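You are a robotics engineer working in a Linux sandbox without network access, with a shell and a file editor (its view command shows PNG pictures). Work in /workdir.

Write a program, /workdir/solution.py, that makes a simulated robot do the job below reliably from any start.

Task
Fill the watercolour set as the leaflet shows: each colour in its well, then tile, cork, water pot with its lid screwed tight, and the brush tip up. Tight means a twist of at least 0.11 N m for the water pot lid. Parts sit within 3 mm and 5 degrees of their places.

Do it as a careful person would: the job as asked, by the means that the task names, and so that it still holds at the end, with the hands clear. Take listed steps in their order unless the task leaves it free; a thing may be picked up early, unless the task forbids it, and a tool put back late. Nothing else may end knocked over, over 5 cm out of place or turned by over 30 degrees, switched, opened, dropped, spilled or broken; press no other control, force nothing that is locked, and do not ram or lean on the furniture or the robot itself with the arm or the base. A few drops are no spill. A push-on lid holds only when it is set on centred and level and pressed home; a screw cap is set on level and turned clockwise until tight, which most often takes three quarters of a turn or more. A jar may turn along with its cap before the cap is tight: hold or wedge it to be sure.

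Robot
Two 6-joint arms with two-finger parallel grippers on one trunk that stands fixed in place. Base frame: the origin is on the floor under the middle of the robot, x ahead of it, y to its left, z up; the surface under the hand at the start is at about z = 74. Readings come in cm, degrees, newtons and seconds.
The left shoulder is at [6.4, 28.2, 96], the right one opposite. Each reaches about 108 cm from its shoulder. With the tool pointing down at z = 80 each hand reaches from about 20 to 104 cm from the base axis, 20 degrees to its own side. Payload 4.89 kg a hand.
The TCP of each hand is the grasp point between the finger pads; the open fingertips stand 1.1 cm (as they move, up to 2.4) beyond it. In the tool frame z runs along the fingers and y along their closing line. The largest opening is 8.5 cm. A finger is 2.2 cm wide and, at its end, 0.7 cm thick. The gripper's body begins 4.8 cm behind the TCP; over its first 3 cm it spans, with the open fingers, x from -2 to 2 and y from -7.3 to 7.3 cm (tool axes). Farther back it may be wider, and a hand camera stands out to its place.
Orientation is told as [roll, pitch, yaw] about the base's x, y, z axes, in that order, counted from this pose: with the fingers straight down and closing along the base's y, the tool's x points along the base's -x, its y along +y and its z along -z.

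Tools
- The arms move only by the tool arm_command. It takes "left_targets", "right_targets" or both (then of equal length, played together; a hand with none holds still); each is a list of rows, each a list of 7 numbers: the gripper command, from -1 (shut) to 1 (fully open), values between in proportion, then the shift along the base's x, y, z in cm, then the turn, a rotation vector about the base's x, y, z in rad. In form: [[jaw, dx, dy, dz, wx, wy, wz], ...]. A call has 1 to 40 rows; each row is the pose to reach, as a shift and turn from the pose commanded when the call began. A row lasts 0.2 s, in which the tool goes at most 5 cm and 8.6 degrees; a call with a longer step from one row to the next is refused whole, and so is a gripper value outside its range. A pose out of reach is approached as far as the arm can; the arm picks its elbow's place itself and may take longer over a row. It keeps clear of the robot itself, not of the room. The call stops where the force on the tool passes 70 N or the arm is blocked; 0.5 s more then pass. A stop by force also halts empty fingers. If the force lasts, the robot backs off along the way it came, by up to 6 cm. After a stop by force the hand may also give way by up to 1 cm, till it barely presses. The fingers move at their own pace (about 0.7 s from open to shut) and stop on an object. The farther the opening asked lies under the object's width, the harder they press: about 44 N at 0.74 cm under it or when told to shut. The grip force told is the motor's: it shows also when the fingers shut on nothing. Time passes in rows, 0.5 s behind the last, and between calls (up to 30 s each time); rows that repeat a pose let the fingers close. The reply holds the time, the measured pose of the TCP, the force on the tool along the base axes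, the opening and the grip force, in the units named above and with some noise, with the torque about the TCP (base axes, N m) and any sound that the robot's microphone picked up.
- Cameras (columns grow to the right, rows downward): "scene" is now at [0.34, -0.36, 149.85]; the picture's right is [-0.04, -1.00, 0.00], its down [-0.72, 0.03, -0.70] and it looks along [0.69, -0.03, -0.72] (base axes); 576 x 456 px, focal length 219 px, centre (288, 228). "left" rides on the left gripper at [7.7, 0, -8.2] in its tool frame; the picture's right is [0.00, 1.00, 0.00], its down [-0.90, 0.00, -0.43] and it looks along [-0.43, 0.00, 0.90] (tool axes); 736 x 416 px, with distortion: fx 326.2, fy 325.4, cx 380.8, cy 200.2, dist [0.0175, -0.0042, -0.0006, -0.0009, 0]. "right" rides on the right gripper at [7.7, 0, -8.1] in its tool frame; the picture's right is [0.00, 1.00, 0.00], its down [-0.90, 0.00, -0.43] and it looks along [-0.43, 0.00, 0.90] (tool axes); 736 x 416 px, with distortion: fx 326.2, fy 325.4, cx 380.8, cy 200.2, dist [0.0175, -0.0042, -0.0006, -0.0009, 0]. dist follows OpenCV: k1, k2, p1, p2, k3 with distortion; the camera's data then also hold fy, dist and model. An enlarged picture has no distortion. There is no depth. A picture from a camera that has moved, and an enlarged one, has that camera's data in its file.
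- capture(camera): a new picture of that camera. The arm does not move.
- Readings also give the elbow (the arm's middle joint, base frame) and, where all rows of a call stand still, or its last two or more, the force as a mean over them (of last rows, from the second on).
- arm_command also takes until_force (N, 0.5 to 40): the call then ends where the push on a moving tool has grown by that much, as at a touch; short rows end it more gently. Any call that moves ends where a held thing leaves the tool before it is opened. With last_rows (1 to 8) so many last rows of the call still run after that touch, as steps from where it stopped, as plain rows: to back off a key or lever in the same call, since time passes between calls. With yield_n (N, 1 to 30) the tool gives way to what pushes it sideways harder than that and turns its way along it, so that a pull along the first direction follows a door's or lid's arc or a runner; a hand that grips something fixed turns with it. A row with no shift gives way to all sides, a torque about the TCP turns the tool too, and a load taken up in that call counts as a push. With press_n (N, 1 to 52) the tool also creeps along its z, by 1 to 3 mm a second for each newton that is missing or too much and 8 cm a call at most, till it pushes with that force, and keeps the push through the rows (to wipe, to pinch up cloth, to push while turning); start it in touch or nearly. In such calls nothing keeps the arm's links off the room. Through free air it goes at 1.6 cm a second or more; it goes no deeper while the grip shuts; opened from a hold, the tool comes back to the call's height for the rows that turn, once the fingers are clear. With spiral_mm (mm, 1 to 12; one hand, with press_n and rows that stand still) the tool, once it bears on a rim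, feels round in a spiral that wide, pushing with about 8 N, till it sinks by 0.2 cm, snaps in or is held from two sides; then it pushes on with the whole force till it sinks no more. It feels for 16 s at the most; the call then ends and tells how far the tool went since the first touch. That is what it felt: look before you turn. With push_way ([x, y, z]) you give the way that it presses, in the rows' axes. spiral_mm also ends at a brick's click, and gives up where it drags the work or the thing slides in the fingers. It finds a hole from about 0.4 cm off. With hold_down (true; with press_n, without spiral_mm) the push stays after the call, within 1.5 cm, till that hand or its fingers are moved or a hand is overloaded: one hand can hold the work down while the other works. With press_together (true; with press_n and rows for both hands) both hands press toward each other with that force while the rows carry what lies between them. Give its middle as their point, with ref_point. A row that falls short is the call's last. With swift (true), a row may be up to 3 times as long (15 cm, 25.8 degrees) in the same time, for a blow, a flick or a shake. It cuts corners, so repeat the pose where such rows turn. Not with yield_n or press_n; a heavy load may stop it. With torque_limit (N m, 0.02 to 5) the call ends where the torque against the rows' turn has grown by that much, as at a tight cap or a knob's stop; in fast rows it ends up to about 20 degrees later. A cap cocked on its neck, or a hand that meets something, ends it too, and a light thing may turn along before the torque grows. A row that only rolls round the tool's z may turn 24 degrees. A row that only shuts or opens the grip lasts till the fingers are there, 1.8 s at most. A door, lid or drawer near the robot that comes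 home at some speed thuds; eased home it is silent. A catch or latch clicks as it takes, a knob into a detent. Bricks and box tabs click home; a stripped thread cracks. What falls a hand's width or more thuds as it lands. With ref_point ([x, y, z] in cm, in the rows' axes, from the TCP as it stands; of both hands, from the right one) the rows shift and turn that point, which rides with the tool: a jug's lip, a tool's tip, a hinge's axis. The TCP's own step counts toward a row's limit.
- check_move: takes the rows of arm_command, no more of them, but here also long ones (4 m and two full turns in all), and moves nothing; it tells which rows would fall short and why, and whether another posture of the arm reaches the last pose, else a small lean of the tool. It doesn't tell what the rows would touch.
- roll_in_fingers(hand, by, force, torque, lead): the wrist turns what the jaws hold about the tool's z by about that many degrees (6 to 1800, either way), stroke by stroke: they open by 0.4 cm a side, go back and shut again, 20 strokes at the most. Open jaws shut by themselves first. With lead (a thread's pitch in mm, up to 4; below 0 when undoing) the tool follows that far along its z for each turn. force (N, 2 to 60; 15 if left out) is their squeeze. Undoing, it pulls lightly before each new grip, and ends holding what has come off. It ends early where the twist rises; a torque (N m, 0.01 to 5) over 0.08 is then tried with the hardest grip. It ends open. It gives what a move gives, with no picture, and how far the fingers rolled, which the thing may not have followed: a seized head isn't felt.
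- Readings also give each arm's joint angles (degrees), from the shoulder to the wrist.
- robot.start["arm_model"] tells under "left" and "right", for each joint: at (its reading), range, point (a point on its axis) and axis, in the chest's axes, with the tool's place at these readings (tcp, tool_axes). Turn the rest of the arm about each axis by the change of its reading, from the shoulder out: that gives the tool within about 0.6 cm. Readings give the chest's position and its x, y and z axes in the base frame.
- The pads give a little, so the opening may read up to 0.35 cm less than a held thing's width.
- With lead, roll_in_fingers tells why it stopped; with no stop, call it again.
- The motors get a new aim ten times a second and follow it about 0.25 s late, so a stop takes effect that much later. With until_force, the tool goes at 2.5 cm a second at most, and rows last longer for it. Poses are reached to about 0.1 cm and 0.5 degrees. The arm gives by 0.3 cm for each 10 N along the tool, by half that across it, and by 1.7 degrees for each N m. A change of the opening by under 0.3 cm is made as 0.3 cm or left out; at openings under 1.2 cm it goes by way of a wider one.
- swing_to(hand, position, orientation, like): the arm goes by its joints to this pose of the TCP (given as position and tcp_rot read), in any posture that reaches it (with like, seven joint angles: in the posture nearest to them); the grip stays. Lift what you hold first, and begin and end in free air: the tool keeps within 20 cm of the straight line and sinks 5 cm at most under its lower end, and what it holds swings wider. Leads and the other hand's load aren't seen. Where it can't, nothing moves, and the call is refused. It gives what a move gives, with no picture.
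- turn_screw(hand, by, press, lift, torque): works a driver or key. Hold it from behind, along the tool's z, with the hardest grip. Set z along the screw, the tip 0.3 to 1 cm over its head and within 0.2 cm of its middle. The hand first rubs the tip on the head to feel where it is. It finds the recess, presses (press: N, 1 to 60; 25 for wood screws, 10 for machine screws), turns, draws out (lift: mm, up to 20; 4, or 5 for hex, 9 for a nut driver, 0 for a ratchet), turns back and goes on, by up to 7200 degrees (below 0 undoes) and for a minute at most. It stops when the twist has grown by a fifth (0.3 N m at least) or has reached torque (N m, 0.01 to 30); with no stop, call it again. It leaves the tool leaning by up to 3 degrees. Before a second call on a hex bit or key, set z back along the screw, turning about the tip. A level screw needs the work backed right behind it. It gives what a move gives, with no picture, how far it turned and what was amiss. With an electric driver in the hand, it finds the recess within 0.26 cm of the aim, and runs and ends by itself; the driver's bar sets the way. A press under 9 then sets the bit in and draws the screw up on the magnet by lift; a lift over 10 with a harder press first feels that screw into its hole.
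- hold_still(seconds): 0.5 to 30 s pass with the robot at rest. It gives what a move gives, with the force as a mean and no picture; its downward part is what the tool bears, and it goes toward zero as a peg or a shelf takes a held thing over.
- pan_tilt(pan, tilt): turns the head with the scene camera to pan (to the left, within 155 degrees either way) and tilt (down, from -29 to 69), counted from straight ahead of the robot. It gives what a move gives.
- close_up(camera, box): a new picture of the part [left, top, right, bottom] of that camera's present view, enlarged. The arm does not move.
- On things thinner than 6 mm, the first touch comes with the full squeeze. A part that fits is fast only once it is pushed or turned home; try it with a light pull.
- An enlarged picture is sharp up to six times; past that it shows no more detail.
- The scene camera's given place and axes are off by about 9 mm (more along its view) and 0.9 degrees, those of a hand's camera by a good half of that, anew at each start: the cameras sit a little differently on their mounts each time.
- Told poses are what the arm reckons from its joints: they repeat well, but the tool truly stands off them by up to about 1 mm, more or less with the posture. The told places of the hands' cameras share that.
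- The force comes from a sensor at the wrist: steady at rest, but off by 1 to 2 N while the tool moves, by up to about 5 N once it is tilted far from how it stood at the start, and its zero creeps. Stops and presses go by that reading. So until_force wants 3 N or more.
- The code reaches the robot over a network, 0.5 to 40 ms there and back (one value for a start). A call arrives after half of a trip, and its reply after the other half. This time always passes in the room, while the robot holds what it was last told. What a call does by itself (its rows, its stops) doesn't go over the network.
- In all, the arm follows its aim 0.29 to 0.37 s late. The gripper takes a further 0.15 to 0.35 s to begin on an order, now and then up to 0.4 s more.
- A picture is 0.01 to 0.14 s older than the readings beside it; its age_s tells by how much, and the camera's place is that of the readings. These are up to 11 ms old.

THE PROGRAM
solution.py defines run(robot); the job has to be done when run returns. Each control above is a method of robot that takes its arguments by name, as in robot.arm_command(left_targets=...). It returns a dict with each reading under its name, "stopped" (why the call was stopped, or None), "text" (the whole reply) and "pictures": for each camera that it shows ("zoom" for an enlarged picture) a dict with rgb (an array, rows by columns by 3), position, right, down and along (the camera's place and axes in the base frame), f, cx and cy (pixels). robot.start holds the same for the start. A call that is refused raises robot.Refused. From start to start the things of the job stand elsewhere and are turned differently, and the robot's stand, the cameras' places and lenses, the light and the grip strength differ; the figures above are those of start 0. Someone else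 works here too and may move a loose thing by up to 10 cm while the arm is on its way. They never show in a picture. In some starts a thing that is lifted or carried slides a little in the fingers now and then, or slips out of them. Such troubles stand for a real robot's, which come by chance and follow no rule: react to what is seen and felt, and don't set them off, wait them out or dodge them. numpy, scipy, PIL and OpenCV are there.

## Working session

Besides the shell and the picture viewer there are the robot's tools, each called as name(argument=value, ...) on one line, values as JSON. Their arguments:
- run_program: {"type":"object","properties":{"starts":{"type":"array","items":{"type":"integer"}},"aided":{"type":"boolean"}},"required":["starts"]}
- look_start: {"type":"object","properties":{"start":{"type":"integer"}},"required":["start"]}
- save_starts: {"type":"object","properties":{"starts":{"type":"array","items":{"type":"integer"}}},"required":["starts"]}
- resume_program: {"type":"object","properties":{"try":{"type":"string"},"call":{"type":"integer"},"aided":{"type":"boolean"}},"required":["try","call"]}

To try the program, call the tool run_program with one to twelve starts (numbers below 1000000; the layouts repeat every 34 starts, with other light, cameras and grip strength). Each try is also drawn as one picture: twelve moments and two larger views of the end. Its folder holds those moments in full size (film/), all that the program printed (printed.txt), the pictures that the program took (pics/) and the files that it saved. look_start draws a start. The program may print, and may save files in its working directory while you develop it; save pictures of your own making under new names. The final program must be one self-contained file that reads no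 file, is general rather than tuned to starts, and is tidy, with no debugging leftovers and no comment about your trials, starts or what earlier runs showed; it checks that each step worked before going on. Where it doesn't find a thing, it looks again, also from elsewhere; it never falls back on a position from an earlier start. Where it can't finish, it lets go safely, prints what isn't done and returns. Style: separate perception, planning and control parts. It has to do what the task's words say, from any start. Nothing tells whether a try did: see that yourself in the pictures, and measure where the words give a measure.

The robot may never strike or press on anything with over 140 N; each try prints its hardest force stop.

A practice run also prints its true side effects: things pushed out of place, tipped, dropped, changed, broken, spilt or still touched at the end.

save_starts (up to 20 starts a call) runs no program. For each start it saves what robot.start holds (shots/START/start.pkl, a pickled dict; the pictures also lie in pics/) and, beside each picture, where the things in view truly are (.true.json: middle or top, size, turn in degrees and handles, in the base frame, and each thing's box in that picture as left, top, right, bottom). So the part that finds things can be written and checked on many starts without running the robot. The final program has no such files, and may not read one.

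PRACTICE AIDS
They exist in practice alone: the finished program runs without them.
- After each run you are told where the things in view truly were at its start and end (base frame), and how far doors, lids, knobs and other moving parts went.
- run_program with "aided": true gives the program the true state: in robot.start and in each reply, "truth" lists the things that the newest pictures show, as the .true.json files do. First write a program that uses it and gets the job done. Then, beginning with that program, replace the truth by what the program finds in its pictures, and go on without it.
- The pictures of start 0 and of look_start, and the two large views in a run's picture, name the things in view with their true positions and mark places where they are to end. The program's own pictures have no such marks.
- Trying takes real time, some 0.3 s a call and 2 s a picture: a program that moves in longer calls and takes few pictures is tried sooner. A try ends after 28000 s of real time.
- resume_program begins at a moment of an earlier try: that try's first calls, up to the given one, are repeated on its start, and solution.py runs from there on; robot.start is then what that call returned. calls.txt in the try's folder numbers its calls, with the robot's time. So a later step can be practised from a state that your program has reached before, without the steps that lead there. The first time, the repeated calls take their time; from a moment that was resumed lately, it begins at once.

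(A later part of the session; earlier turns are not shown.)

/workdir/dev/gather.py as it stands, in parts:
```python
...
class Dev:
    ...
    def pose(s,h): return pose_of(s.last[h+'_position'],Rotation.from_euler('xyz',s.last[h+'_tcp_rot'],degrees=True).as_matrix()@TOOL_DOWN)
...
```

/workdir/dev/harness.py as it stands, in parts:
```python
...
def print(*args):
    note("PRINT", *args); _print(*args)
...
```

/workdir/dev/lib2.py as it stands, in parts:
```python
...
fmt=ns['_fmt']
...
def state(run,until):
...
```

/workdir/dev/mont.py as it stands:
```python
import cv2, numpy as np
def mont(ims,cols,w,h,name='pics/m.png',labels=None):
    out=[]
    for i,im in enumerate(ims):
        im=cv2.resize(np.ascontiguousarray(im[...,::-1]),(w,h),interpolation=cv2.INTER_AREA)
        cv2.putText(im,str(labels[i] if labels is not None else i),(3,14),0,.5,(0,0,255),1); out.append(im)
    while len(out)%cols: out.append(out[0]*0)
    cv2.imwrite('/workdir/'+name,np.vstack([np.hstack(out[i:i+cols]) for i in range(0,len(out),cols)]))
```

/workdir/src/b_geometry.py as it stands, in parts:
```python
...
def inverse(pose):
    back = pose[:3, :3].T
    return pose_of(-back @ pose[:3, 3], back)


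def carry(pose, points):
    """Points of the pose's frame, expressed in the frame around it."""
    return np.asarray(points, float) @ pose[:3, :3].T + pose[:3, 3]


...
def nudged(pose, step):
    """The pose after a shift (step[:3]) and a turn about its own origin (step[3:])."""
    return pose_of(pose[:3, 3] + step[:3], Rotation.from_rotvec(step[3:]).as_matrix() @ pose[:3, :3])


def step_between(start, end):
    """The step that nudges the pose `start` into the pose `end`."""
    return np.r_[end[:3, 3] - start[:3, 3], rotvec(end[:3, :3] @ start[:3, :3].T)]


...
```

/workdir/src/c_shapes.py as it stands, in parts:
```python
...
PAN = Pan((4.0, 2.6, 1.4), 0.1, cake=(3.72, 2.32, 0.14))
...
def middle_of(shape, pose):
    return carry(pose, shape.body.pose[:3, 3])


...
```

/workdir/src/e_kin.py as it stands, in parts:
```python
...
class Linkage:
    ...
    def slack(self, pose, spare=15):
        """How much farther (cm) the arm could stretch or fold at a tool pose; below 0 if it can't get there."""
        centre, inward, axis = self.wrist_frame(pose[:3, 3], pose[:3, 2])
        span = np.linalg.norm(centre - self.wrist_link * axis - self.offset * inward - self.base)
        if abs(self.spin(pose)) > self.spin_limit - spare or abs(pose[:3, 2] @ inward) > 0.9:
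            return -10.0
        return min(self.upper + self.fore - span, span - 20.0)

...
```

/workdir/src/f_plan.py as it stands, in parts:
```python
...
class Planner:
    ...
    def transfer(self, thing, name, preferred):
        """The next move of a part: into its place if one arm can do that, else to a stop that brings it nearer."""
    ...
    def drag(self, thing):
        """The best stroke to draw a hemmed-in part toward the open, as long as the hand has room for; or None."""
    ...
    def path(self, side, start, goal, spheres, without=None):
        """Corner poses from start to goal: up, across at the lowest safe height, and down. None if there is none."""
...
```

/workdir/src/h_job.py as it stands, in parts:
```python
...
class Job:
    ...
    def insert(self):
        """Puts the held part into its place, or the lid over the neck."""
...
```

```bash
cd /workdir && for s in 3002 3009; do ls runs/029_start$s/pics/*.png | xargs -n1 basename | sed 's/.png//' | sort -n | tr '\n' ' '; echo; echo; done; grep -v "  text" runs/030_start3002/notes.txt | grep -B3 -A6 "transfer brown" | cut -c1-170;  grep -v "  text" runs/030_start3009/notes.txt | grep -B3 -A6 "transfer beige" | cut -c1-170
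```

```text
000_left 000_right 000_scene 005_scene 006_zoom 007_zoom 009_scene 010_zoom 011_zoom 012_zoom 013_zoom 014_zoom 015_zoom 018_zoom 020_zoom 023_zoom 025_zoom 028_zoom 032_zoom 034_zoom 037_zoom 039_zoom 042_zoom 045_zoom 047_zoom 051_zoom 054_zoom 056_zoom 063_right 068_right 072_zoom 075_zoom 077_zoom 084_left 089_left 093_zoom 095_zoom 097_zoom 104_right 108_right 111_zoom 113_zoom 115_zoom 121_right 126_right 128_zoom 130_zoom 133_zoom 139_right 143_right 145_zoom 148_zoom 150_zoom 159_scene 160_zoom 161_zoom 162_zoom 163_zoom 164_zoom 165_zoom 167_zoom 169_zoom 172_zoom 177_right 182_right 186_zoom 188_zoom 192_scene 193_zoom 194_zoom 195_zoom 196_zoom 197_zoom 198_zoom 201_zoom 203_zoom 205_zoom 211_left 218_zoom 220_zoom 222_zoom 227_right 232_right 234_zoom 236_zoom 238_zoom 244_right 248_right 250_zoom 252_zoom 254_zoom 260_right 264_right 266_zoom 268_zoom 270_zoom 276_right 280_right 282_zoom 284_zoom 286_zoom 292_right 296_right 298_zoom 300_zoom 302_zoom 308_right 313_zoom 315_zoom 317_zoom 323_right 327_right 330_zoom 332_zoom 334_zoom 340_left 342_left 347_left 349_zoom 351_zoom 353_zoom 359_left 363_left 366_zoom 368_zoom 370_zoom 376_right 380_right 382_zoom 384_zoom 386_zoom 393_right 476_right 478_zoom 481_zoom 483_zoom 488_right 493_right 495_scene 496_zoom 497_zoom 498_zoom 499_zoom 500_zoom 501_zoom 

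000_left 000_right 000_scene 005_scene 006_zoom 007_zoom 009_scene 010_zoom 011_zoom 012_zoom 013_zoom 014_zoom 015_zoom 016_zoom 017_zoom 018_zoom 019_zoom 020_zoom 021_zoom 024_zoom 026_zoom 029_zoom 031_zoom 034_zoom 038_zoom 040_zoom 043_zoom 045_zoom 048_zoom 052_zoom 055_zoom 057_zoom 064_right 069_right 071_zoom 074_zoom 076_zoom 083_right 088_right 090_zoom 092_zoom 095_zoom 101_right 106_right 108_zoom 110_zoom 112_zoom 118_right 123_right 125_zoom 127_zoom 130_zoom 136_right 140_right 143_zoom 145_zoom 147_zoom 153_right 158_right 161_zoom 163_zoom 166_zoom 171_left 173_left 178_left 180_zoom 182_zoom 184_zoom 190_left 195_left 197_zoom 199_zoom 201_zoom 207_left 211_left 213_zoom 216_zoom 218_zoom 223_left 229_left 232_zoom 235_zoom 237_zoom 242_right 247_right 249_zoom 251_zoom 253_zoom 257_scene 258_zoom 259_zoom 260_zoom 261_zoom 262_zoom 263_zoom 264_zoom 265_zoom 266_zoom 267_zoom 268_zoom 269_zoom 271_zoom 273_zoom 275_zoom 279_scene 280_zoom 281_zoom 282_zoom 283_zoom 284_zoom 285_zoom 286_zoom 287_zoom 288_zoom 289_zoom 290_zoom 291_zoom 293_zoom 295_zoom 297_zoom 304_right 309_right 313_zoom 315_zoom 317_zoom 322_left 324_left 329_left 331_zoom 333_zoom 335_zoom 340_left 346_left 349_zoom 351_zoom 353_zoom 359_right 363_right 365_zoom 367_zoom 369_zoom 375_right 401_right 403_zoom 405_zoom 407_zoom 413_right 415_right 419_right 421_scene 422_zoom 423_zoom 424_zoom 425_zoom 426_zoom 427_zoom 428_zoom 429_zoom 430_zoom 431_zoom 432_zoom 433_zoom 

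128: seated pink 0.90 0.89 [-0.2 -0.3 0.0mm -0.0 0.0 -0.1d] [-0.0 -0.3 0.6mm -0.2 -1.0 -0.0d]
133: inspect pan(100.78,7.74,74.95 h-83 t16) [0.97 0.97] pan(100.00,7.52,75.19 h-87 t23)
133: colours [[2 brown] [34 black]]
133: transfer brown left 14.07 6.80 4.00 <99.4,7.9,77.6 h171 z[0.34, -0.17, -0.93]> [0.00 0.00 1.00] [-0.00 -0.00 -0.26]
135: last look [0.97 0.96 0.98] 0.98 [0.1 -0.1 -0.2mm 0.0 0.1 -0.2d]
137: gripped 4.23 4.00 42.80 [-0.2 0.1 1.5mm 0.1 0.1 -0.0d]
138: stop <77.1,7.0,74.9 h90 z[0.0, 0.0, 1.0]>
140: in hand [0.67] [-0.8 0.1 -0.0mm 0.1 0.1 -0.2d]
148: inspect pan(77.14,7.03,75.70 h90 t0) [1.00 0.97] pan(77.38,7.14,75.69 h97 t0)
148: colours [[2 brown] [72 black]]
148: transfer brown right 2.63 4.40 2.60 <77.4,7.1,77.8 h-83 z[0.0, -0.0, -1.0]> None [0.00 0.00 0.00]
150: last look [1.00 0.98 0.95] 0.96 [-0.0 0.2 0.2mm 0.0 -0.0 0.1d]
152: gripped 2.60 2.60 35.30 [-0.3 0.1 0.8mm 0.2 0.1 0.2d]
155: in hand [0.77] [0.2 0.7 -0.1mm 0.0 -0.1 -0.0d]
155: holder [0.89] [-0.2 -0.1 0.2mm 0.0 -0.1 -0.0d]
156: down [0.10 -0.80 0.80] [0.3 0.2 1.2mm -0.1 -0.1 -0.2d]
159: holder [0.92] [0.0 0.1 0.0mm 0.0 -0.1 0.0d]
210: seated grey 0.90 0.93 [0.3 -0.6 0.0mm 0.0 0.0 -0.1d] [0.4 -0.8 0.7mm -1.0 -0.9 -0.1d]
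214: inspect pan(59.01,-54.46,74.78 h163 t0) [0.99 0.97] pan(59.06,-54.60,74.79 h163 t0)
214: colours [[1 beige] [39 brown]]
214: transfer beige right 6.31 4.40 2.60 <59.4,-54.7,77.4 h163 z[-0.14, 0.03, -0.99]> None [0.00 0.00 0.00]
216: last look [0.86 0.95 0.99] 0.99 [0.0 0.1 -0.0mm 0.0 -0.1 -0.2d]
218: gripped 2.59 2.60 42.00 [0.3 0.1 0.4mm -0.1 -0.1 0.2d]
221: in hand [0.78] [0.3 -0.5 0.1mm 0.0 -0.1 -0.2d]
221: holder [0.91] [0.2 -0.3 -0.1mm 0.0 -0.2 -0.1d]
222: down [-0.70 -0.30 0.70] [0.2 -0.0 0.5mm -0.1 -0.1 -0.2d]
225: holder [0.92] [0.1 0.2 -0.1mm 0.0 -0.2 -0.0d]
```

```bash
cd /workdir && python3 - <<'EOF'
import sys; sys.path.insert(0,'dev')
from mont import *
fs=[('3002',f) for f in '186_zoom 188_zoom 201_zoom 203_zoom 205_zoom 211_left'.split()]+[('3009',f) for f in '249_zoom 251_zoom 253_zoom 273_zoom 275_zoom 297_zoom'.split()]
mont([cv2.imread(f'runs/029_start{s}/pics/{f}.png')[...,::-1] for s,f in fs],3,662,374,labels=[s+' '+f for s,f in fs])
EOF
for f in 253 275 297; do cat runs/029_start3009/pics/${f}_zoom.json; echo; done; sed -n 208,262p runs/029_start3009/calls.txt | grep -v close_up
```

```text
{"position": [51.59, -52.33, 88.45], "right": [0.2917, 0.9565, 0.0003], "down": [0.86, -0.2624, 0.4376], "along": [0.4185, -0.1274, -0.8992], "f": 652.1, "cx": 370.9, "cy": 198.2, "age_s": 0.043}
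{"position": [51.64, -52.38, 88.54], "right": [0.2984, 0.9545, 0.0044], "down": [0.859, -0.2706, 0.4347], "along": [0.4161, -0.1259, -0.9005], "f": 652.1, "cx": 370.9, "cy": 198.2, "age_s": 0.033}
{"position": [60.21, -51.03, 90.26], "right": [0.9558, -0.2938, 0.0067], "down": [-0.2904, -0.9408, 0.1753], "along": [-0.0452, -0.1695, -0.9845], "f": 652.1, "cx": 372.8, "cy": 196.2, "age_s": 0.031}
208 359.4 s capture
209 363.5 s arm_command
210 365.1 s arm_command
211 366.8 s arm_command
212 366.8 s capture
213 370.3 s arm_command
215 372.6 s arm_command
217 374.5 s arm_command
219 377.3 s arm_command
220 378.7 s arm_command
221 381.7 s arm_command
222 381.8 s capture
235 388.5 s arm_command
237 390.8 s arm_command
239 392.6 s arm_command
241 395.4 s arm_command
242 396.8 s arm_command
243 399.9 s arm_command
244 399.9 s capture
257 406.5 s arm_command
259 410.6 s arm_command
261 416.9 s arm_command
```

View /workdir/pics/m.png

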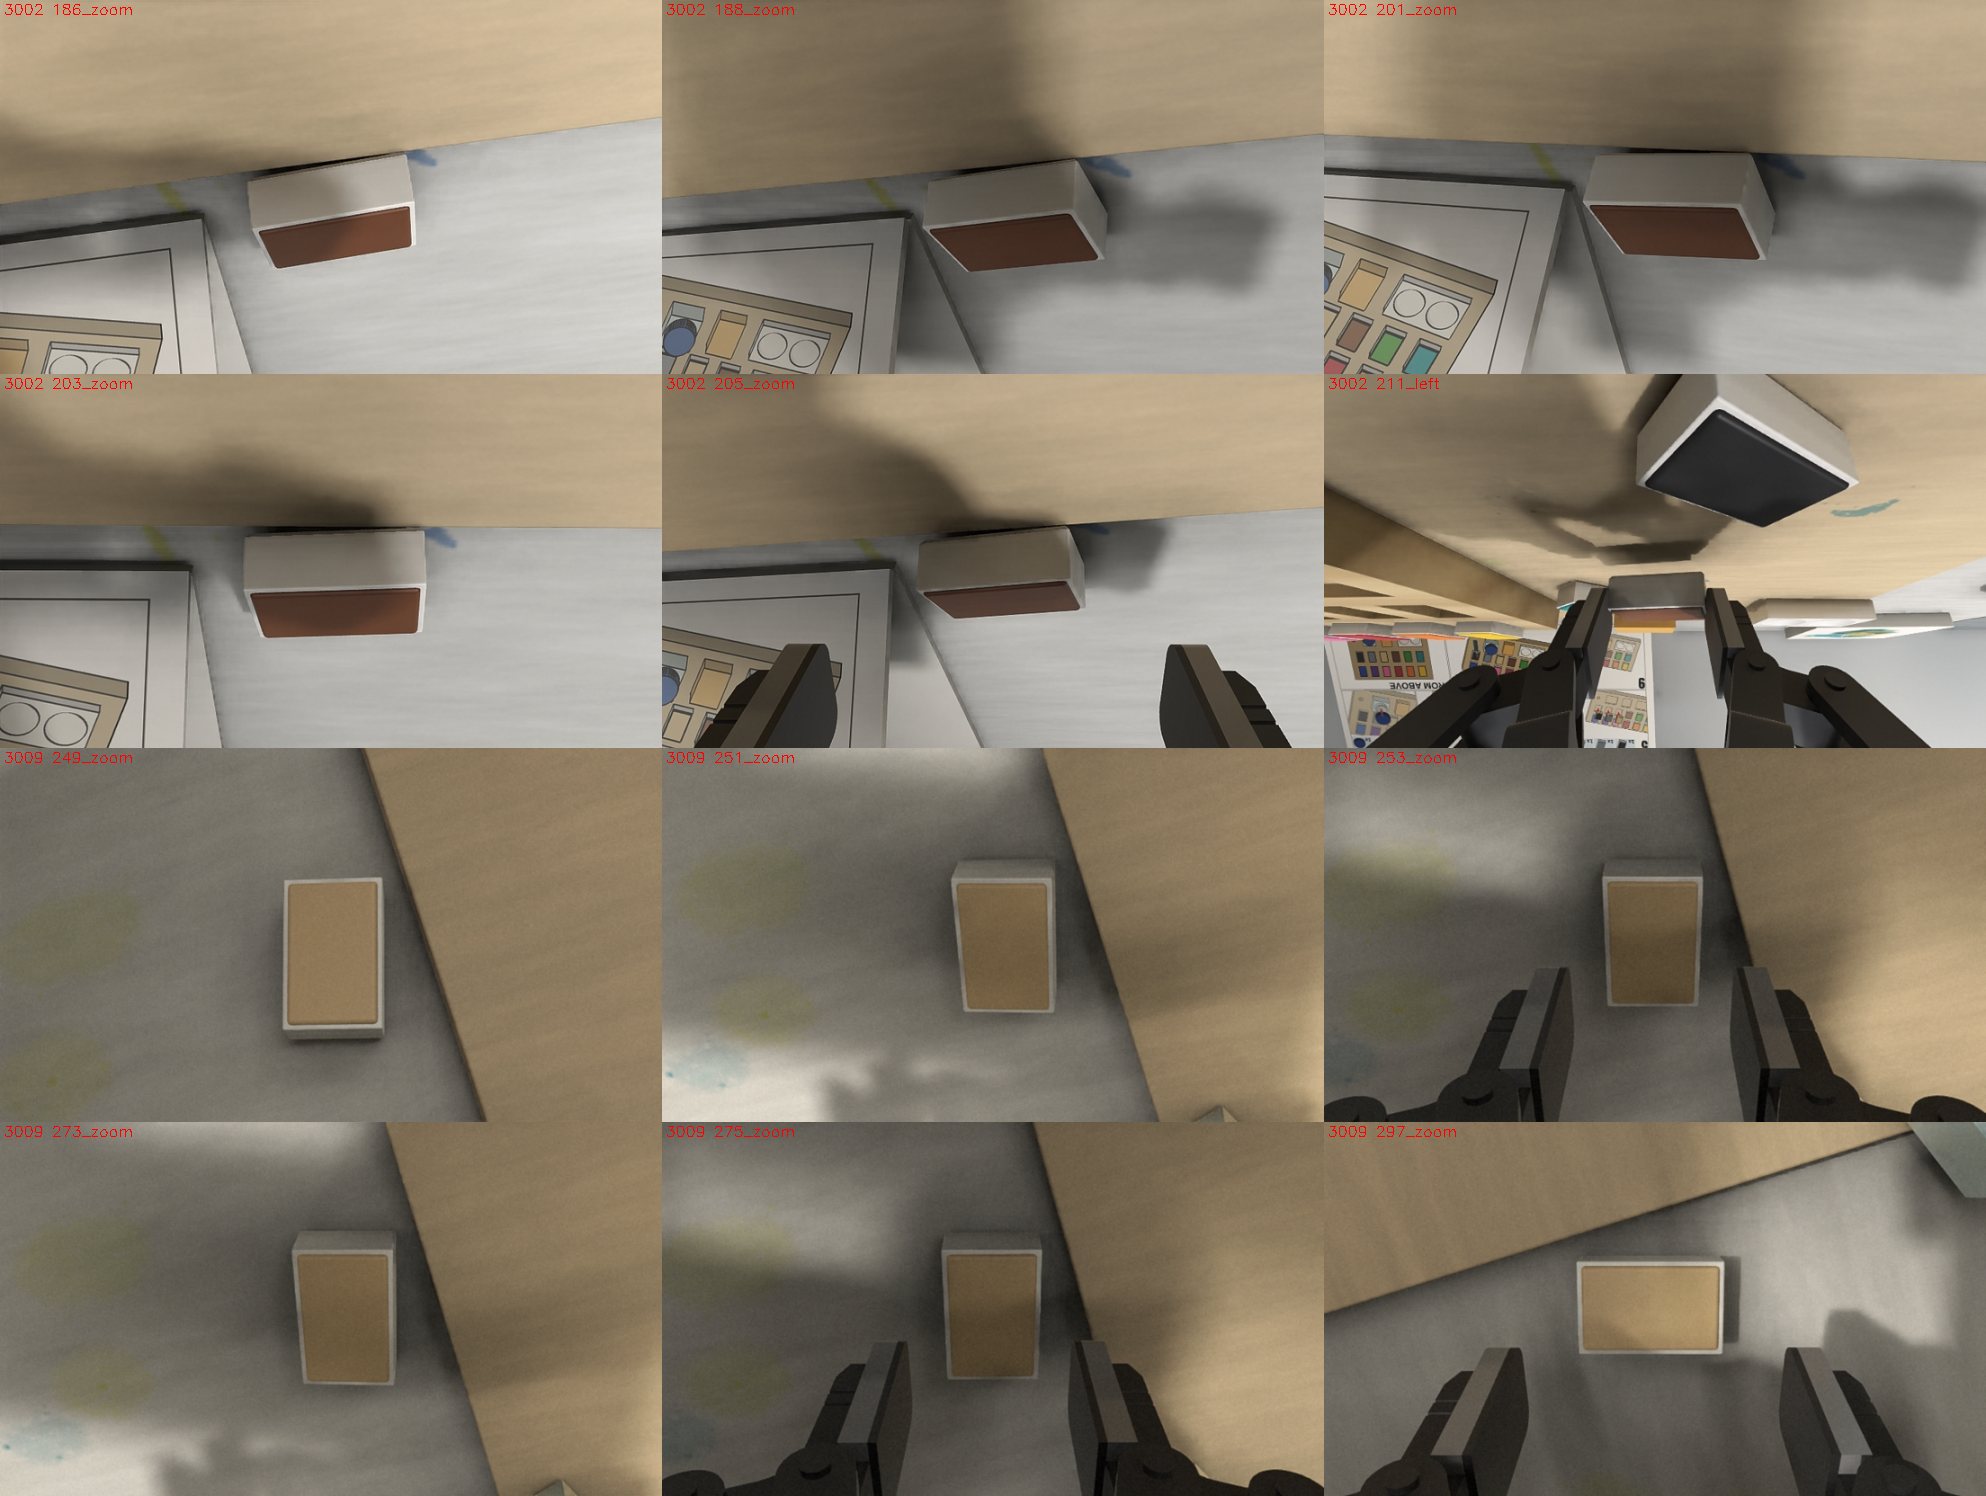

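```bash
cd /workdir && cat dev/mc.py; cat dev/t19.py | head -30; grep -n "def find_clutter" -A28 src/d2_detect.py; sed -n 30,88p src/e_kin.py
```

```text
from lib2 import *
import json,time
rng=np.random.default_rng(int(sys.argv[1])); R=float(sys.argv[2])
def rest(place,shape,xy,yaw,side=False):
    "resting pose at xy, tilted if it straddles the board's edge"
    rot=turn(Z,yaw)@(turn(X,90) if side else np.eye(3))
    loc=carry(inverse(place.board),np.r_[xy,0]); ex=np.abs(loc[:2])-BOARD.body.half[:2]; ax=ex.argmax(); out=place.board[:3,ax]*np.sign(loc[ax])
    half=np.abs(out@rot)@shape.body.half
    if ex[ax]<0: z=place.board[2,3]+sag_of(shape,rot)
    elif ex[ax]>half or side: z=place.table_height+sag_of(shape,rot)
    else:
        rot=turn(np.cross(Z,out),np.degrees(np.arctan2(.9,half+ex[ax]*0+ (half-ex[ax])*0 if 0 else half+ex[ax])))@rot; z=place.table_height+sag_of(shape,rot)
    return pose_of(np.r_[xy,z]-rot@shape.body.pose[:3,3],rot)
def layout(k):
    st=pickle.load(open(f'/workdir/shots/{k}/start.pkl','rb')); T={}
    for c in ('scene','left','right'):
        for t in json.load(open(f'/workdir/shots/{k}/pics/000_{c}.true.json'))['things']: T[t['name']]=t
    h=T['pan holder']; holder=pose_of((*h['centre'][:2],77.1),turn(Z,h['yaw']+90))
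    bh=(h['yaw']+90+90)%180-90
    board=pose_of(holder[:3,3]+turn(Z,bh)@(3.5,0,-2.2),turn(Z,bh)); place=Workplace(board,holder); names={}
    for n,t in T.items():
        key=n.split()[0] if 'paint pan' in n else 'tile' if 'tile' in n else 'cork' if 'cork' in n else 'pot' if n.endswith('pot') else None
        if key in SHAPES:
            sh=SHAPES[key]; yaw=t['yaw']+(90 if abs(t['size'][0]-sh.size[0])>.2 else 0)
            names[key]=Thing(sh,rest(place,sh,t['centre'][:2],yaw,t['tilt']>80),1)
    names['brush']=Thing(BRUSH,board@pose_of((11.8,5.07,1.6),align(Z,-Y)),1)
    place.things=list(names.values())
    link={s:Linkage(st,s) for s in SIDES}; cams={}
    return place,Planner(link,cams,place),names
def free(place,th):
    o=Obstacles([b for b in place.obstacles(th)[1:] if b.corners()[:,2].max()>75.1]); return o.clearance(load_spheres(th.shape,th.pose))>.1 and place.ground(th.pose[:3,3]) is not None and place.ground(th.pose[:3,3])<76
if __name__=='__main__':
  bad=tot=rel=sk=0
  for k in range(int(sys.argv[3]),34,int(sys.argv[4])):
    place,pl,names=layout(k); t0=time.time(); msg=[]
    if 'pot' in names:
        th=Thing(LID,names['pot'].pose,1); place.things.append(th); names['lid']=th
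        while True:
            th.pose=rest(place,LID,carry(place.board,(rng.uniform(-24,15),rng.uniform(-42,42),0))[:2],0)
            if free(place,th): break
    for name in STEPS:
        th=names.get(name)
        if th is None: msg.append(name+'?'); continue
        if R:
            old=th.pose
            for _ in range(50):
                a=rng.uniform(0,360); xy=middle_of(th.shape,old)[:2]+(turn(Z,a)@X)[:2]*rng.uniform(.5*R,R)
                th.pose=rest(place,th.shape,xy,rng.uniform(0,360)) if th.shape is not BRUSH else pose_of(np.r_[xy,place.board[2,3]+.64],turn(Z,rng.uniform(0,360))@align(Z,Y))@pose_of(-Z*5.9)
                if free(place,th): break
            else: th.pose=old
        tot+=1; p0=th.pose
        for hop in range(4):
            tr=pl.transfer(th,name,None)
            if tr is None or tr.up is None: break
            sk+=bool(tr.grip.skew.any()); th.pose=pl.stop_for(th,name,tr.side,tr.grip.pose,tr.grip.width,[tr.up])[1]
        rel+=hop>0
        if tr is None or tr.up is not None:
            bad+=1; m=middle_of(th.shape,p0); near=min(np.linalg.norm(middle_of(o.shape,o.pose)-m) for o in place.things if o is not th)
            msg.append(f"FAIL {name} hop{hop} {fmt(Thing(th.shape,p0,1))} hold{HOLDER.body.moved(place.holder).distance(m):.1f} leaf{place.leaflet().distance(m):.1f} near{near:.1f}")
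        th.pose=place.seat(name); th.seated_as=name
    if any('FAIL' in m for m in msg) or time.time()-t0>25: print(k,round(time.time()-t0),[m for m in msg if 'FAIL' in m],flush=True)
  print('bad',bad,'of',tot,'relays',rel,'skewed',sk)
import sys; sys.path.insert(0,'/workdir/dev')
from replay import *
run,until=sys.argv[1],int(sys.argv[2])
old={'ECHO':False}; exec(compile(open(f'/workdir/runs/{run}/solution.py').read(),'old','exec'),old)
J=[]; oi=old['Job'].__init__
def init(s,r): oi(s,r); J.append(s)
old['Job'].__init__=init
F=Fake(f'/workdir/runs/{run}',until)
try: old.get('experiment',old['_run'])(old['_Recorder'](F))
except End as e: print(e)
j=J[0]; K=old['_KIND']
pickle.dump(dict(start={k:v for k,v in F.start.items()},board=j.place.board,holder=j.place.holder,clutter=[(b.pose,b.half) for b in j.place.clutter],
  things=[(K[id(t.shape)],t.pose,t.seated_as) for t in j.place.things],load=j.load and (j.load.side,j.load.name,j.load.in_hand,j.load.width,j.place.things.index(j.load.thing))),open(f'/workdir/dev/state_{run}_{until}.pkl','wb'))
285:def find_clutter(view, board):
286-    """Boxes around big coloured things that lie on the table beside the board, such as a cloth."""
287-    centre = board[:3, 3] * (1, 1, 0) + Z * (TABLE_HEIGHT + 1.0)
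288-    image, seen, points = plan_view(view, centre, (18, 64), 2)
289-    table = carry(board, [(x, y, -BOARD_SIZE[2]) for x in range(-30, -17, 2) for y in range(-30, 31, 2)])
290-    image = image / np.median(view.sample(view.project(table), 2.4), axis=0)
291-    beside = np.abs(carry(inverse(board), points)[..., 1]) > BOARD_SIZE[1] / 2 + 1
292-    coloured = (image.max(axis=2) > 1.7 * image.min(axis=2) + 0.05) & seen & beside
293-    coloured = cv2.morphologyEx(coloured.astype(np.uint8), cv2.MORPH_OPEN, np.ones((9, 9), np.uint8))
294-    boxes = []
295-    for outline in cv2.findContours(coloured, cv2.RETR_EXTERNAL, cv2.CHAIN_APPROX_SIMPLE)[0]:
296-        if cv2.contourArea(outline) > 250:
297-            border = points[outline[:, 0, 1], outline[:, 0, 0]]
298-            boxes.append(Box.between(border.min(axis=0) + (2, 2, -1), border.max(axis=0) + (-2, -2, 5)))
299-    return boxes
300-
301-
302-def holder_as_told(view, centre, half, headings):
303-    """A fit of the holder by a camera that isn't calibrated yet, to which it may seem higher or lower than it is."""
304-    for share in (0, 0.04, -0.04, 0.08, -0.08):
305-        rough = find_slab(view, HOLDER, centre + share * (view.eye - centre) * Z, half, headings)
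306-        fit = fit_pose(HOLDER, rough.pose, [view], 0.15, leeway(2.0, 3.0))
307-        if fit.support > 0.6:
308-            break
309-    return fit
310-
311-
312-def calibrate(views, fits, guess):
313-    """The holder's pose and each camera's mount, from fits of the holder made with the cameras' told poses."""
        def in_plane(vector):
            return np.linalg.norm(vector - across * (vector @ across))

        self.upper = in_plane(points[3] - points[1])
        self.fore = in_plane(points[4] - points[3])
        self.wrist_link = abs((points[6] - points[5]) @ axes[5])
        self.hand_link = abs((tcp - points[5]) @ axes[6])
        self.offset = abs((tcp - self.base) @ across)
        self.spin_limit = model["range"][6][1]

    def wrist_frame(self, position, approach):
        """Wrist centre, the arm plane's inward normal and the last but one joint axis."""
        centre = position - self.hand_link * approach
        way = centre[:2] - self.base[:2]
        sine = self.offset / max(np.linalg.norm(way), self.offset)
        azimuth = np.arctan2(way[1], way[0]) + self.outward * np.arcsin(sine)
        right = np.array([np.sin(azimuth), -np.cos(azimuth), 0.0])
        return centre, self.outward * right, unit(np.cross(right, approach))

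    def spin(self, pose):
        """The last joint's angle at a tool pose."""
        _, _, axis = self.wrist_frame(pose[:3, 3], pose[:3, 2])
        return np.degrees(np.arctan2(pose[:3, 1] @ axis, -pose[:3, 0] @ axis))

    def with_spin(self, position, approach, spin):
        _, _, axis = self.wrist_frame(position, approach)
        x_axis = turn(approach, spin) @ -axis
        return pose_of(position, np.column_stack([x_axis, np.cross(approach, x_axis), approach]))

    def slack(self, pose, spare=15):
        """How much farther (cm) the arm could stretch or fold at a tool pose; below 0 if it can't get there."""
        centre, inward, axis = self.wrist_frame(pose[:3, 3], pose[:3, 2])
        span = np.linalg.norm(centre - self.wrist_link * axis - self.offset * inward - self.base)
        if abs(self.spin(pose)) > self.spin_limit - spare or abs(pose[:3, 2] @ inward) > 0.9:
            return -10.0
        return min(self.upper + self.fore - span, span - 20.0)

    def wrist_spheres(self, pose):
        """Spheres (x, y, z, radius) that cover the wrist's housings and the forearm's end."""
        centre, inward, axis = self.wrist_frame(pose[:3, 3], pose[:3, 2])
        bend = centre - self.wrist_link * axis
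        points = [centre, centre - 3 * pose[:3, 2], bend, bend - 3 * axis, bend - self.offset * inward]
        return np.column_stack([points, np.full(len(points), 6.0)])

    def between(self, start, end, share):
        """A pose on the way from start to end, along which the last joint stays inside its range."""
        position, approach = (start[:3, column] + share * (end - start)[:3, column] for column in (3, 2))
        return self.with_spin(position, unit(approach), self.spin(start) + share * (self.spin(end) - self.spin(start)))

    def steps(self, start, end, stride, degrees=8.0):
        """Poses from start (left out) to end, no farther apart than a stride and some degrees."""
        count = max(1, int(abs(self.spin(end) - self.spin(start)) / degrees))
        while True:
            poses = [self.between(start, end, (index + 1) / count) for index in range(count)]
            longest = np.max([gap_between(*pair) for pair in zip([start] + poses, poses)], axis=0)
            excess = (longest / (stride, degrees)).max()
            if excess <= 1:
                return poses
            count = max(count + 1, int(count * excess))
```

```bash
cd /workdir && python3 dev/t19.py 030_start3002 134 >/dev/null; cd dev && cat > t50.py <<'EOF'
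from lib2 import *
import time
pl,_=state('030_start3002',134); p=pl.place
th=min(p.things,key=lambda t:np.linalg.norm(t.pose[:2,3]-(100,7.5))); print(fmt(th),fmt(p.board),fmt(p.holder), fmt(carry(inverse(p.board),middle_of(PAN,th.pose))))
rng=np.random.default_rng(0); B,P=p.board,th.pose; n=0
for i in range(16):
    db=np.r_[rng.normal(0,.15,2),0,0,0,np.radians(rng.normal(0,.15))]*(i>0); dp=np.r_[rng.normal(0,.04,3),np.radians(rng.normal(0,.7,3))]*(i>0)
    p.board=nudged(B,db); th.pose=nudged(P,dp); t=time.time()
    tr=pl.transfer(th,'brown','right'); dr=None if tr else pl.drag(th)
    print(fmt(db),fmt(dp), tr and (tr.side,round(tr.cost,1),tr.opening,tr.grip.width,fmt(tr.tool),np.degrees(tr.grip.skew).round(),round(pl.linkages[tr.side].slack(tr.tool),1)),'drag',dr and fmt(step_between(dr.first,dr.last)),round(time.time()-t,1),flush=True)
EOF
python3 t50.py; cd ..; grep -h "board \[" runs/030*/notes.txt | cut -c1-120
```

```text
pan(100.00,7.52,75.19 h-87 t23) <83.1,-17.0,74.9 h-0 z[0.0, 0.0, 1.0]> <79.7,-17.0,77.1 h0 z[0.0, 0.0, 1.0]> [16.90 24.51 0.27]
[0.0 -0.0 0.0mm 0.0 0.0 0.0d] [0.0 -0.0 0.0mm 0.0 0.0 -0.0d] ('left', np.float64(13.3), np.float64(6.798542137419925), np.float64(4.0), '<99.4,7.9,77.6 h171 z[0.34, -0.17, -0.93]>', array([ -0.,  -0., -15.]), np.float64(1.6)) drag None 9.6
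[-1.9 -0.9 0.0mm 0.0 0.0 0.0d] [-0.9 -0.1 -0.5mm -0.5 -0.4 -0.2d] ('left', np.float64(13.0), np.float64(6.798542137419925), np.float64(4.0), '<99.2,7.9,77.5 h171 z[0.34, -0.18, -0.92]>', array([ -0.,  -0., -15.]), np.float64(1.9)) drag None 8.5
[0.6 1.6 0.0mm 0.0 0.0 -0.0d] [0.5 -0.3 0.1mm 0.6 0.1 -0.5d] ('left', np.float64(13.5), np.float64(6.798542137419925), np.float64(4.0), '<99.4,7.8,77.6 h170 z[0.33, -0.16, -0.93]>', array([ -0.,  -0., -15.]), np.float64(1.5)) drag None 9.9
[-1.4 -0.7 0.0mm 0.0 0.0 0.0d] [-0.4 -0.1 -0.1mm 0.4 0.2 0.2d] ('left', np.float64(13.3), np.float64(6.798542137419925), np.float64(4.0), '<99.3,7.9,77.6 h171 z[0.34, -0.16, -0.93]>', array([ -0.,  -0., -15.]), np.float64(1.6)) drag None 9.4
[-1.0 -0.2 0.0mm 0.0 0.0 0.1d] [0.6 -0.5 0.6mm 0.9 0.5 0.2d] ('left', np.float64(13.8), np.float64(6.798542137419925), np.float64(4.0), '<99.4,7.8,77.6 h171 z[0.33, -0.15, -0.93]>', array([ -0.,  -0., -15.]), np.float64(1.2)) drag None 10.4
[-0.5 2.2 0.0mm 0.0 0.0 0.3d] [0.7 0.5 0.1mm -0.8 -0.0 0.5d] ('left', np.float64(16.2), np.float64(6.798542137419925), np.float64(4.0), '<99.4,8.0,77.6 h172 z[0.34, -0.18, -0.92]>', array([ -0.,  -0., -15.]), np.float64(1.7)) drag None 9.8
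[-1.9 0.6 0.0mm 0.0 0.0 0.1d] [0.3 -0.5 -0.3mm -0.3 -0.8 1.2d] ('left', np.float64(16.0), np.float64(6.798542137419925), np.float64(4.0), '<99.3,7.9,77.5 h173 z[0.35, -0.16, -0.92]>', array([ -0.,  -0., -15.]), np.float64(2.0)) drag None 8.7
[-0.7 0.5 0.0mm 0.0 0.0 -0.0d] [0.6 0.5 0.3mm -1.5 0.0 0.5d] ('left', np.float64(13.2), np.float64(6.798542137419925), np.float64(4.0), '<99.4,8.0,77.6 h172 z[0.34, -0.19, -0.92]>', array([ -0.,  -0., -15.]), np.float64(1.8)) drag None 8.6
[1.5 -0.9 0.0mm 0.0 0.0 0.3d] [-0.5 -0.3 0.4mm 0.0 1.4 0.1d] ('left', np.float64(14.0), np.float64(6.798542137419925), np.float64(4.0), '<99.4,7.9,77.6 h171 z[0.31, -0.16, -0.93]>', array([ -0.,  -0., -15.]), np.float64(1.2)) drag None 9.0
[-0.9 -0.6 0.0mm 0.0 0.0 -0.2d] [-0.5 0.3 0.2mm 0.9 -0.5 1.2d] ('left', np.float64(13.2), np.float64(6.798542137419925), np.float64(4.0), '<99.3,7.9,77.6 h172 z[0.35, -0.14, -0.93]>', array([ -0.,  -0., -15.]), np.float64(1.8)) drag None 9.0
[-0.4 2.4 0.0mm 0.0 0.0 -0.1d] [-0.3 0.1 0.4mm 0.1 -0.4 -0.9d] ('left', np.float64(13.2), np.float64(6.798542137419925), np.float64(4.0), '<99.3,7.9,77.6 h170 z[0.34, -0.17, -0.92]>', array([ -0.,  -0., -15.]), np.float64(1.8)) drag None 8.4
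[-2.1 0.8 0.0mm 0.0 0.0 0.1d] [-0.1 -0.4 0.3mm -0.9 -0.5 0.4d] ('left', np.float64(16.0), np.float64(6.798542137419925), np.float64(4.0), '<99.3,7.9,77.6 h172 z[0.35, -0.18, -0.92]>', array([ -0.,  -0., -15.]), np.float64(1.9)) drag None 9.5
[-3.4 0.6 0.0mm 0.0 0.0 -0.1d] [0.0 -0.0 0.1mm 0.5 -0.5 1.0d] ('left', np.float64(16.1), np.float64(6.798542137419925), np.float64(4.0), '<99.3,7.9,77.6 h172 z[0.35, -0.15, -0.92]>', array([ -0.,  -0., -15.]), np.float64(1.8)) drag None 10.0
[1.1 1.3 0.0mm 0.0 0.0 0.2d] [0.3 0.3 0.0mm -1.0 -0.1 -0.5d] ('left', np.float64(13.2), np.float64(6.798542137419925), np.float64(4.0), '<99.4,8.0,77.5 h171 z[0.34, -0.18, -0.92]>', array([ -0.,  -0., -15.]), np.float64(1.8)) drag None 10.1
[-2.1 0.4 0.0mm 0.0 0.0 -0.1d] [-0.4 -0.4 0.1mm 0.3 0.9 -0.0d] ('left', np.float64(13.7), np.float64(6.798542137419925), np.float64(4.0), '<99.4,7.8,77.6 h171 z[0.32, -0.16, -0.93]>', array([ -0.,  -0., -15.]), np.float64(1.3)) drag None 9.7
[1.6 2.1 0.0mm 0.0 0.0 0.2d] [-0.9 0.5 0.1mm 0.3 0.3 0.3d] ('left', np.float64(13.3), np.float64(6.798542137419925), np.float64(4.0), '<99.3,7.9,77.6 h171 z[0.33, -0.16, -0.93]>', array([ -0.,  -0., -15.]), np.float64(1.6)) drag None 8.9
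35: holder [79.62 -16.99 77.11] 0.01 board [83.10 -16.99 74.91] -0.01
41: holder [59.66 -12.04 77.07] 0.11 board [63.01 -12.33 74.87] 1.15
35: holder [74.60 -12.03 77.07] 0.06 board [78.09 -12.02 74.87] 0.00
35: holder [79.70 -18.78 77.09] -178.91 board [83.10 -11.96 74.89] -0.04
38: holder [69.59 -22.03 77.09] -0.07 board [73.08 -22.04 74.89] -0.06
38: holder [69.62 -17.01 77.11] 0.03 board [73.11 -17.01 74.91] 0.00
41: holder [69.63 -12.00 77.08] 0.08 board [73.12 -12.02 74.88] 0.10
38: holder [74.61 -16.98 77.04] 0.02 board [78.10 -16.97 74.84] 0.04
35: holder [79.57 -22.00 77.04] 0.06 board [83.06 -22.00 74.84] 0.02
35: holder [79.54 -7.04 77.09] 0.01 board [83.02 -7.03 74.89] -0.05
38: holder [69.61 -12.01 77.11] 0.21 board [73.09 -11.97 74.91] 0.16
35: holder [79.60 -11.92 77.11] 0.09 board [83.09 -11.91 74.91] 0.07
```

```bash
cd /workdir && ls && ls src && md5sum solution.py dev/solution_029.txt && wc -l src/*
```

```text
__pycache__
dev
pics
runs
shots
solution.py
src
src_bak_010
src_bak_011
src_bak_017
src_bak_021
src_bak_023
src_bak_029
start0
a_head.py
b_geometry.py
c_shapes.py
d1_fit.py
d2_detect.py
d3_world.py
e_kin.py
f_plan.py
g_rig.py
h_job.py
1ad61e43de6719b921079e1d3abb9a52  solution.py
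92270fbfa41e5d3c1eb8da53266bca69  dev/solution_029.txt
    41 src/a_head.py
   116 src/b_geometry.py
   250 src/c_shapes.py
   216 src/d1_fit.py
   330 src/d2_detect.py
   200 src/d3_world.py
    88 src/e_kin.py
   459 src/f_plan.py
   149 src/g_rig.py
   580 src/h_job.py
  2429 total
```

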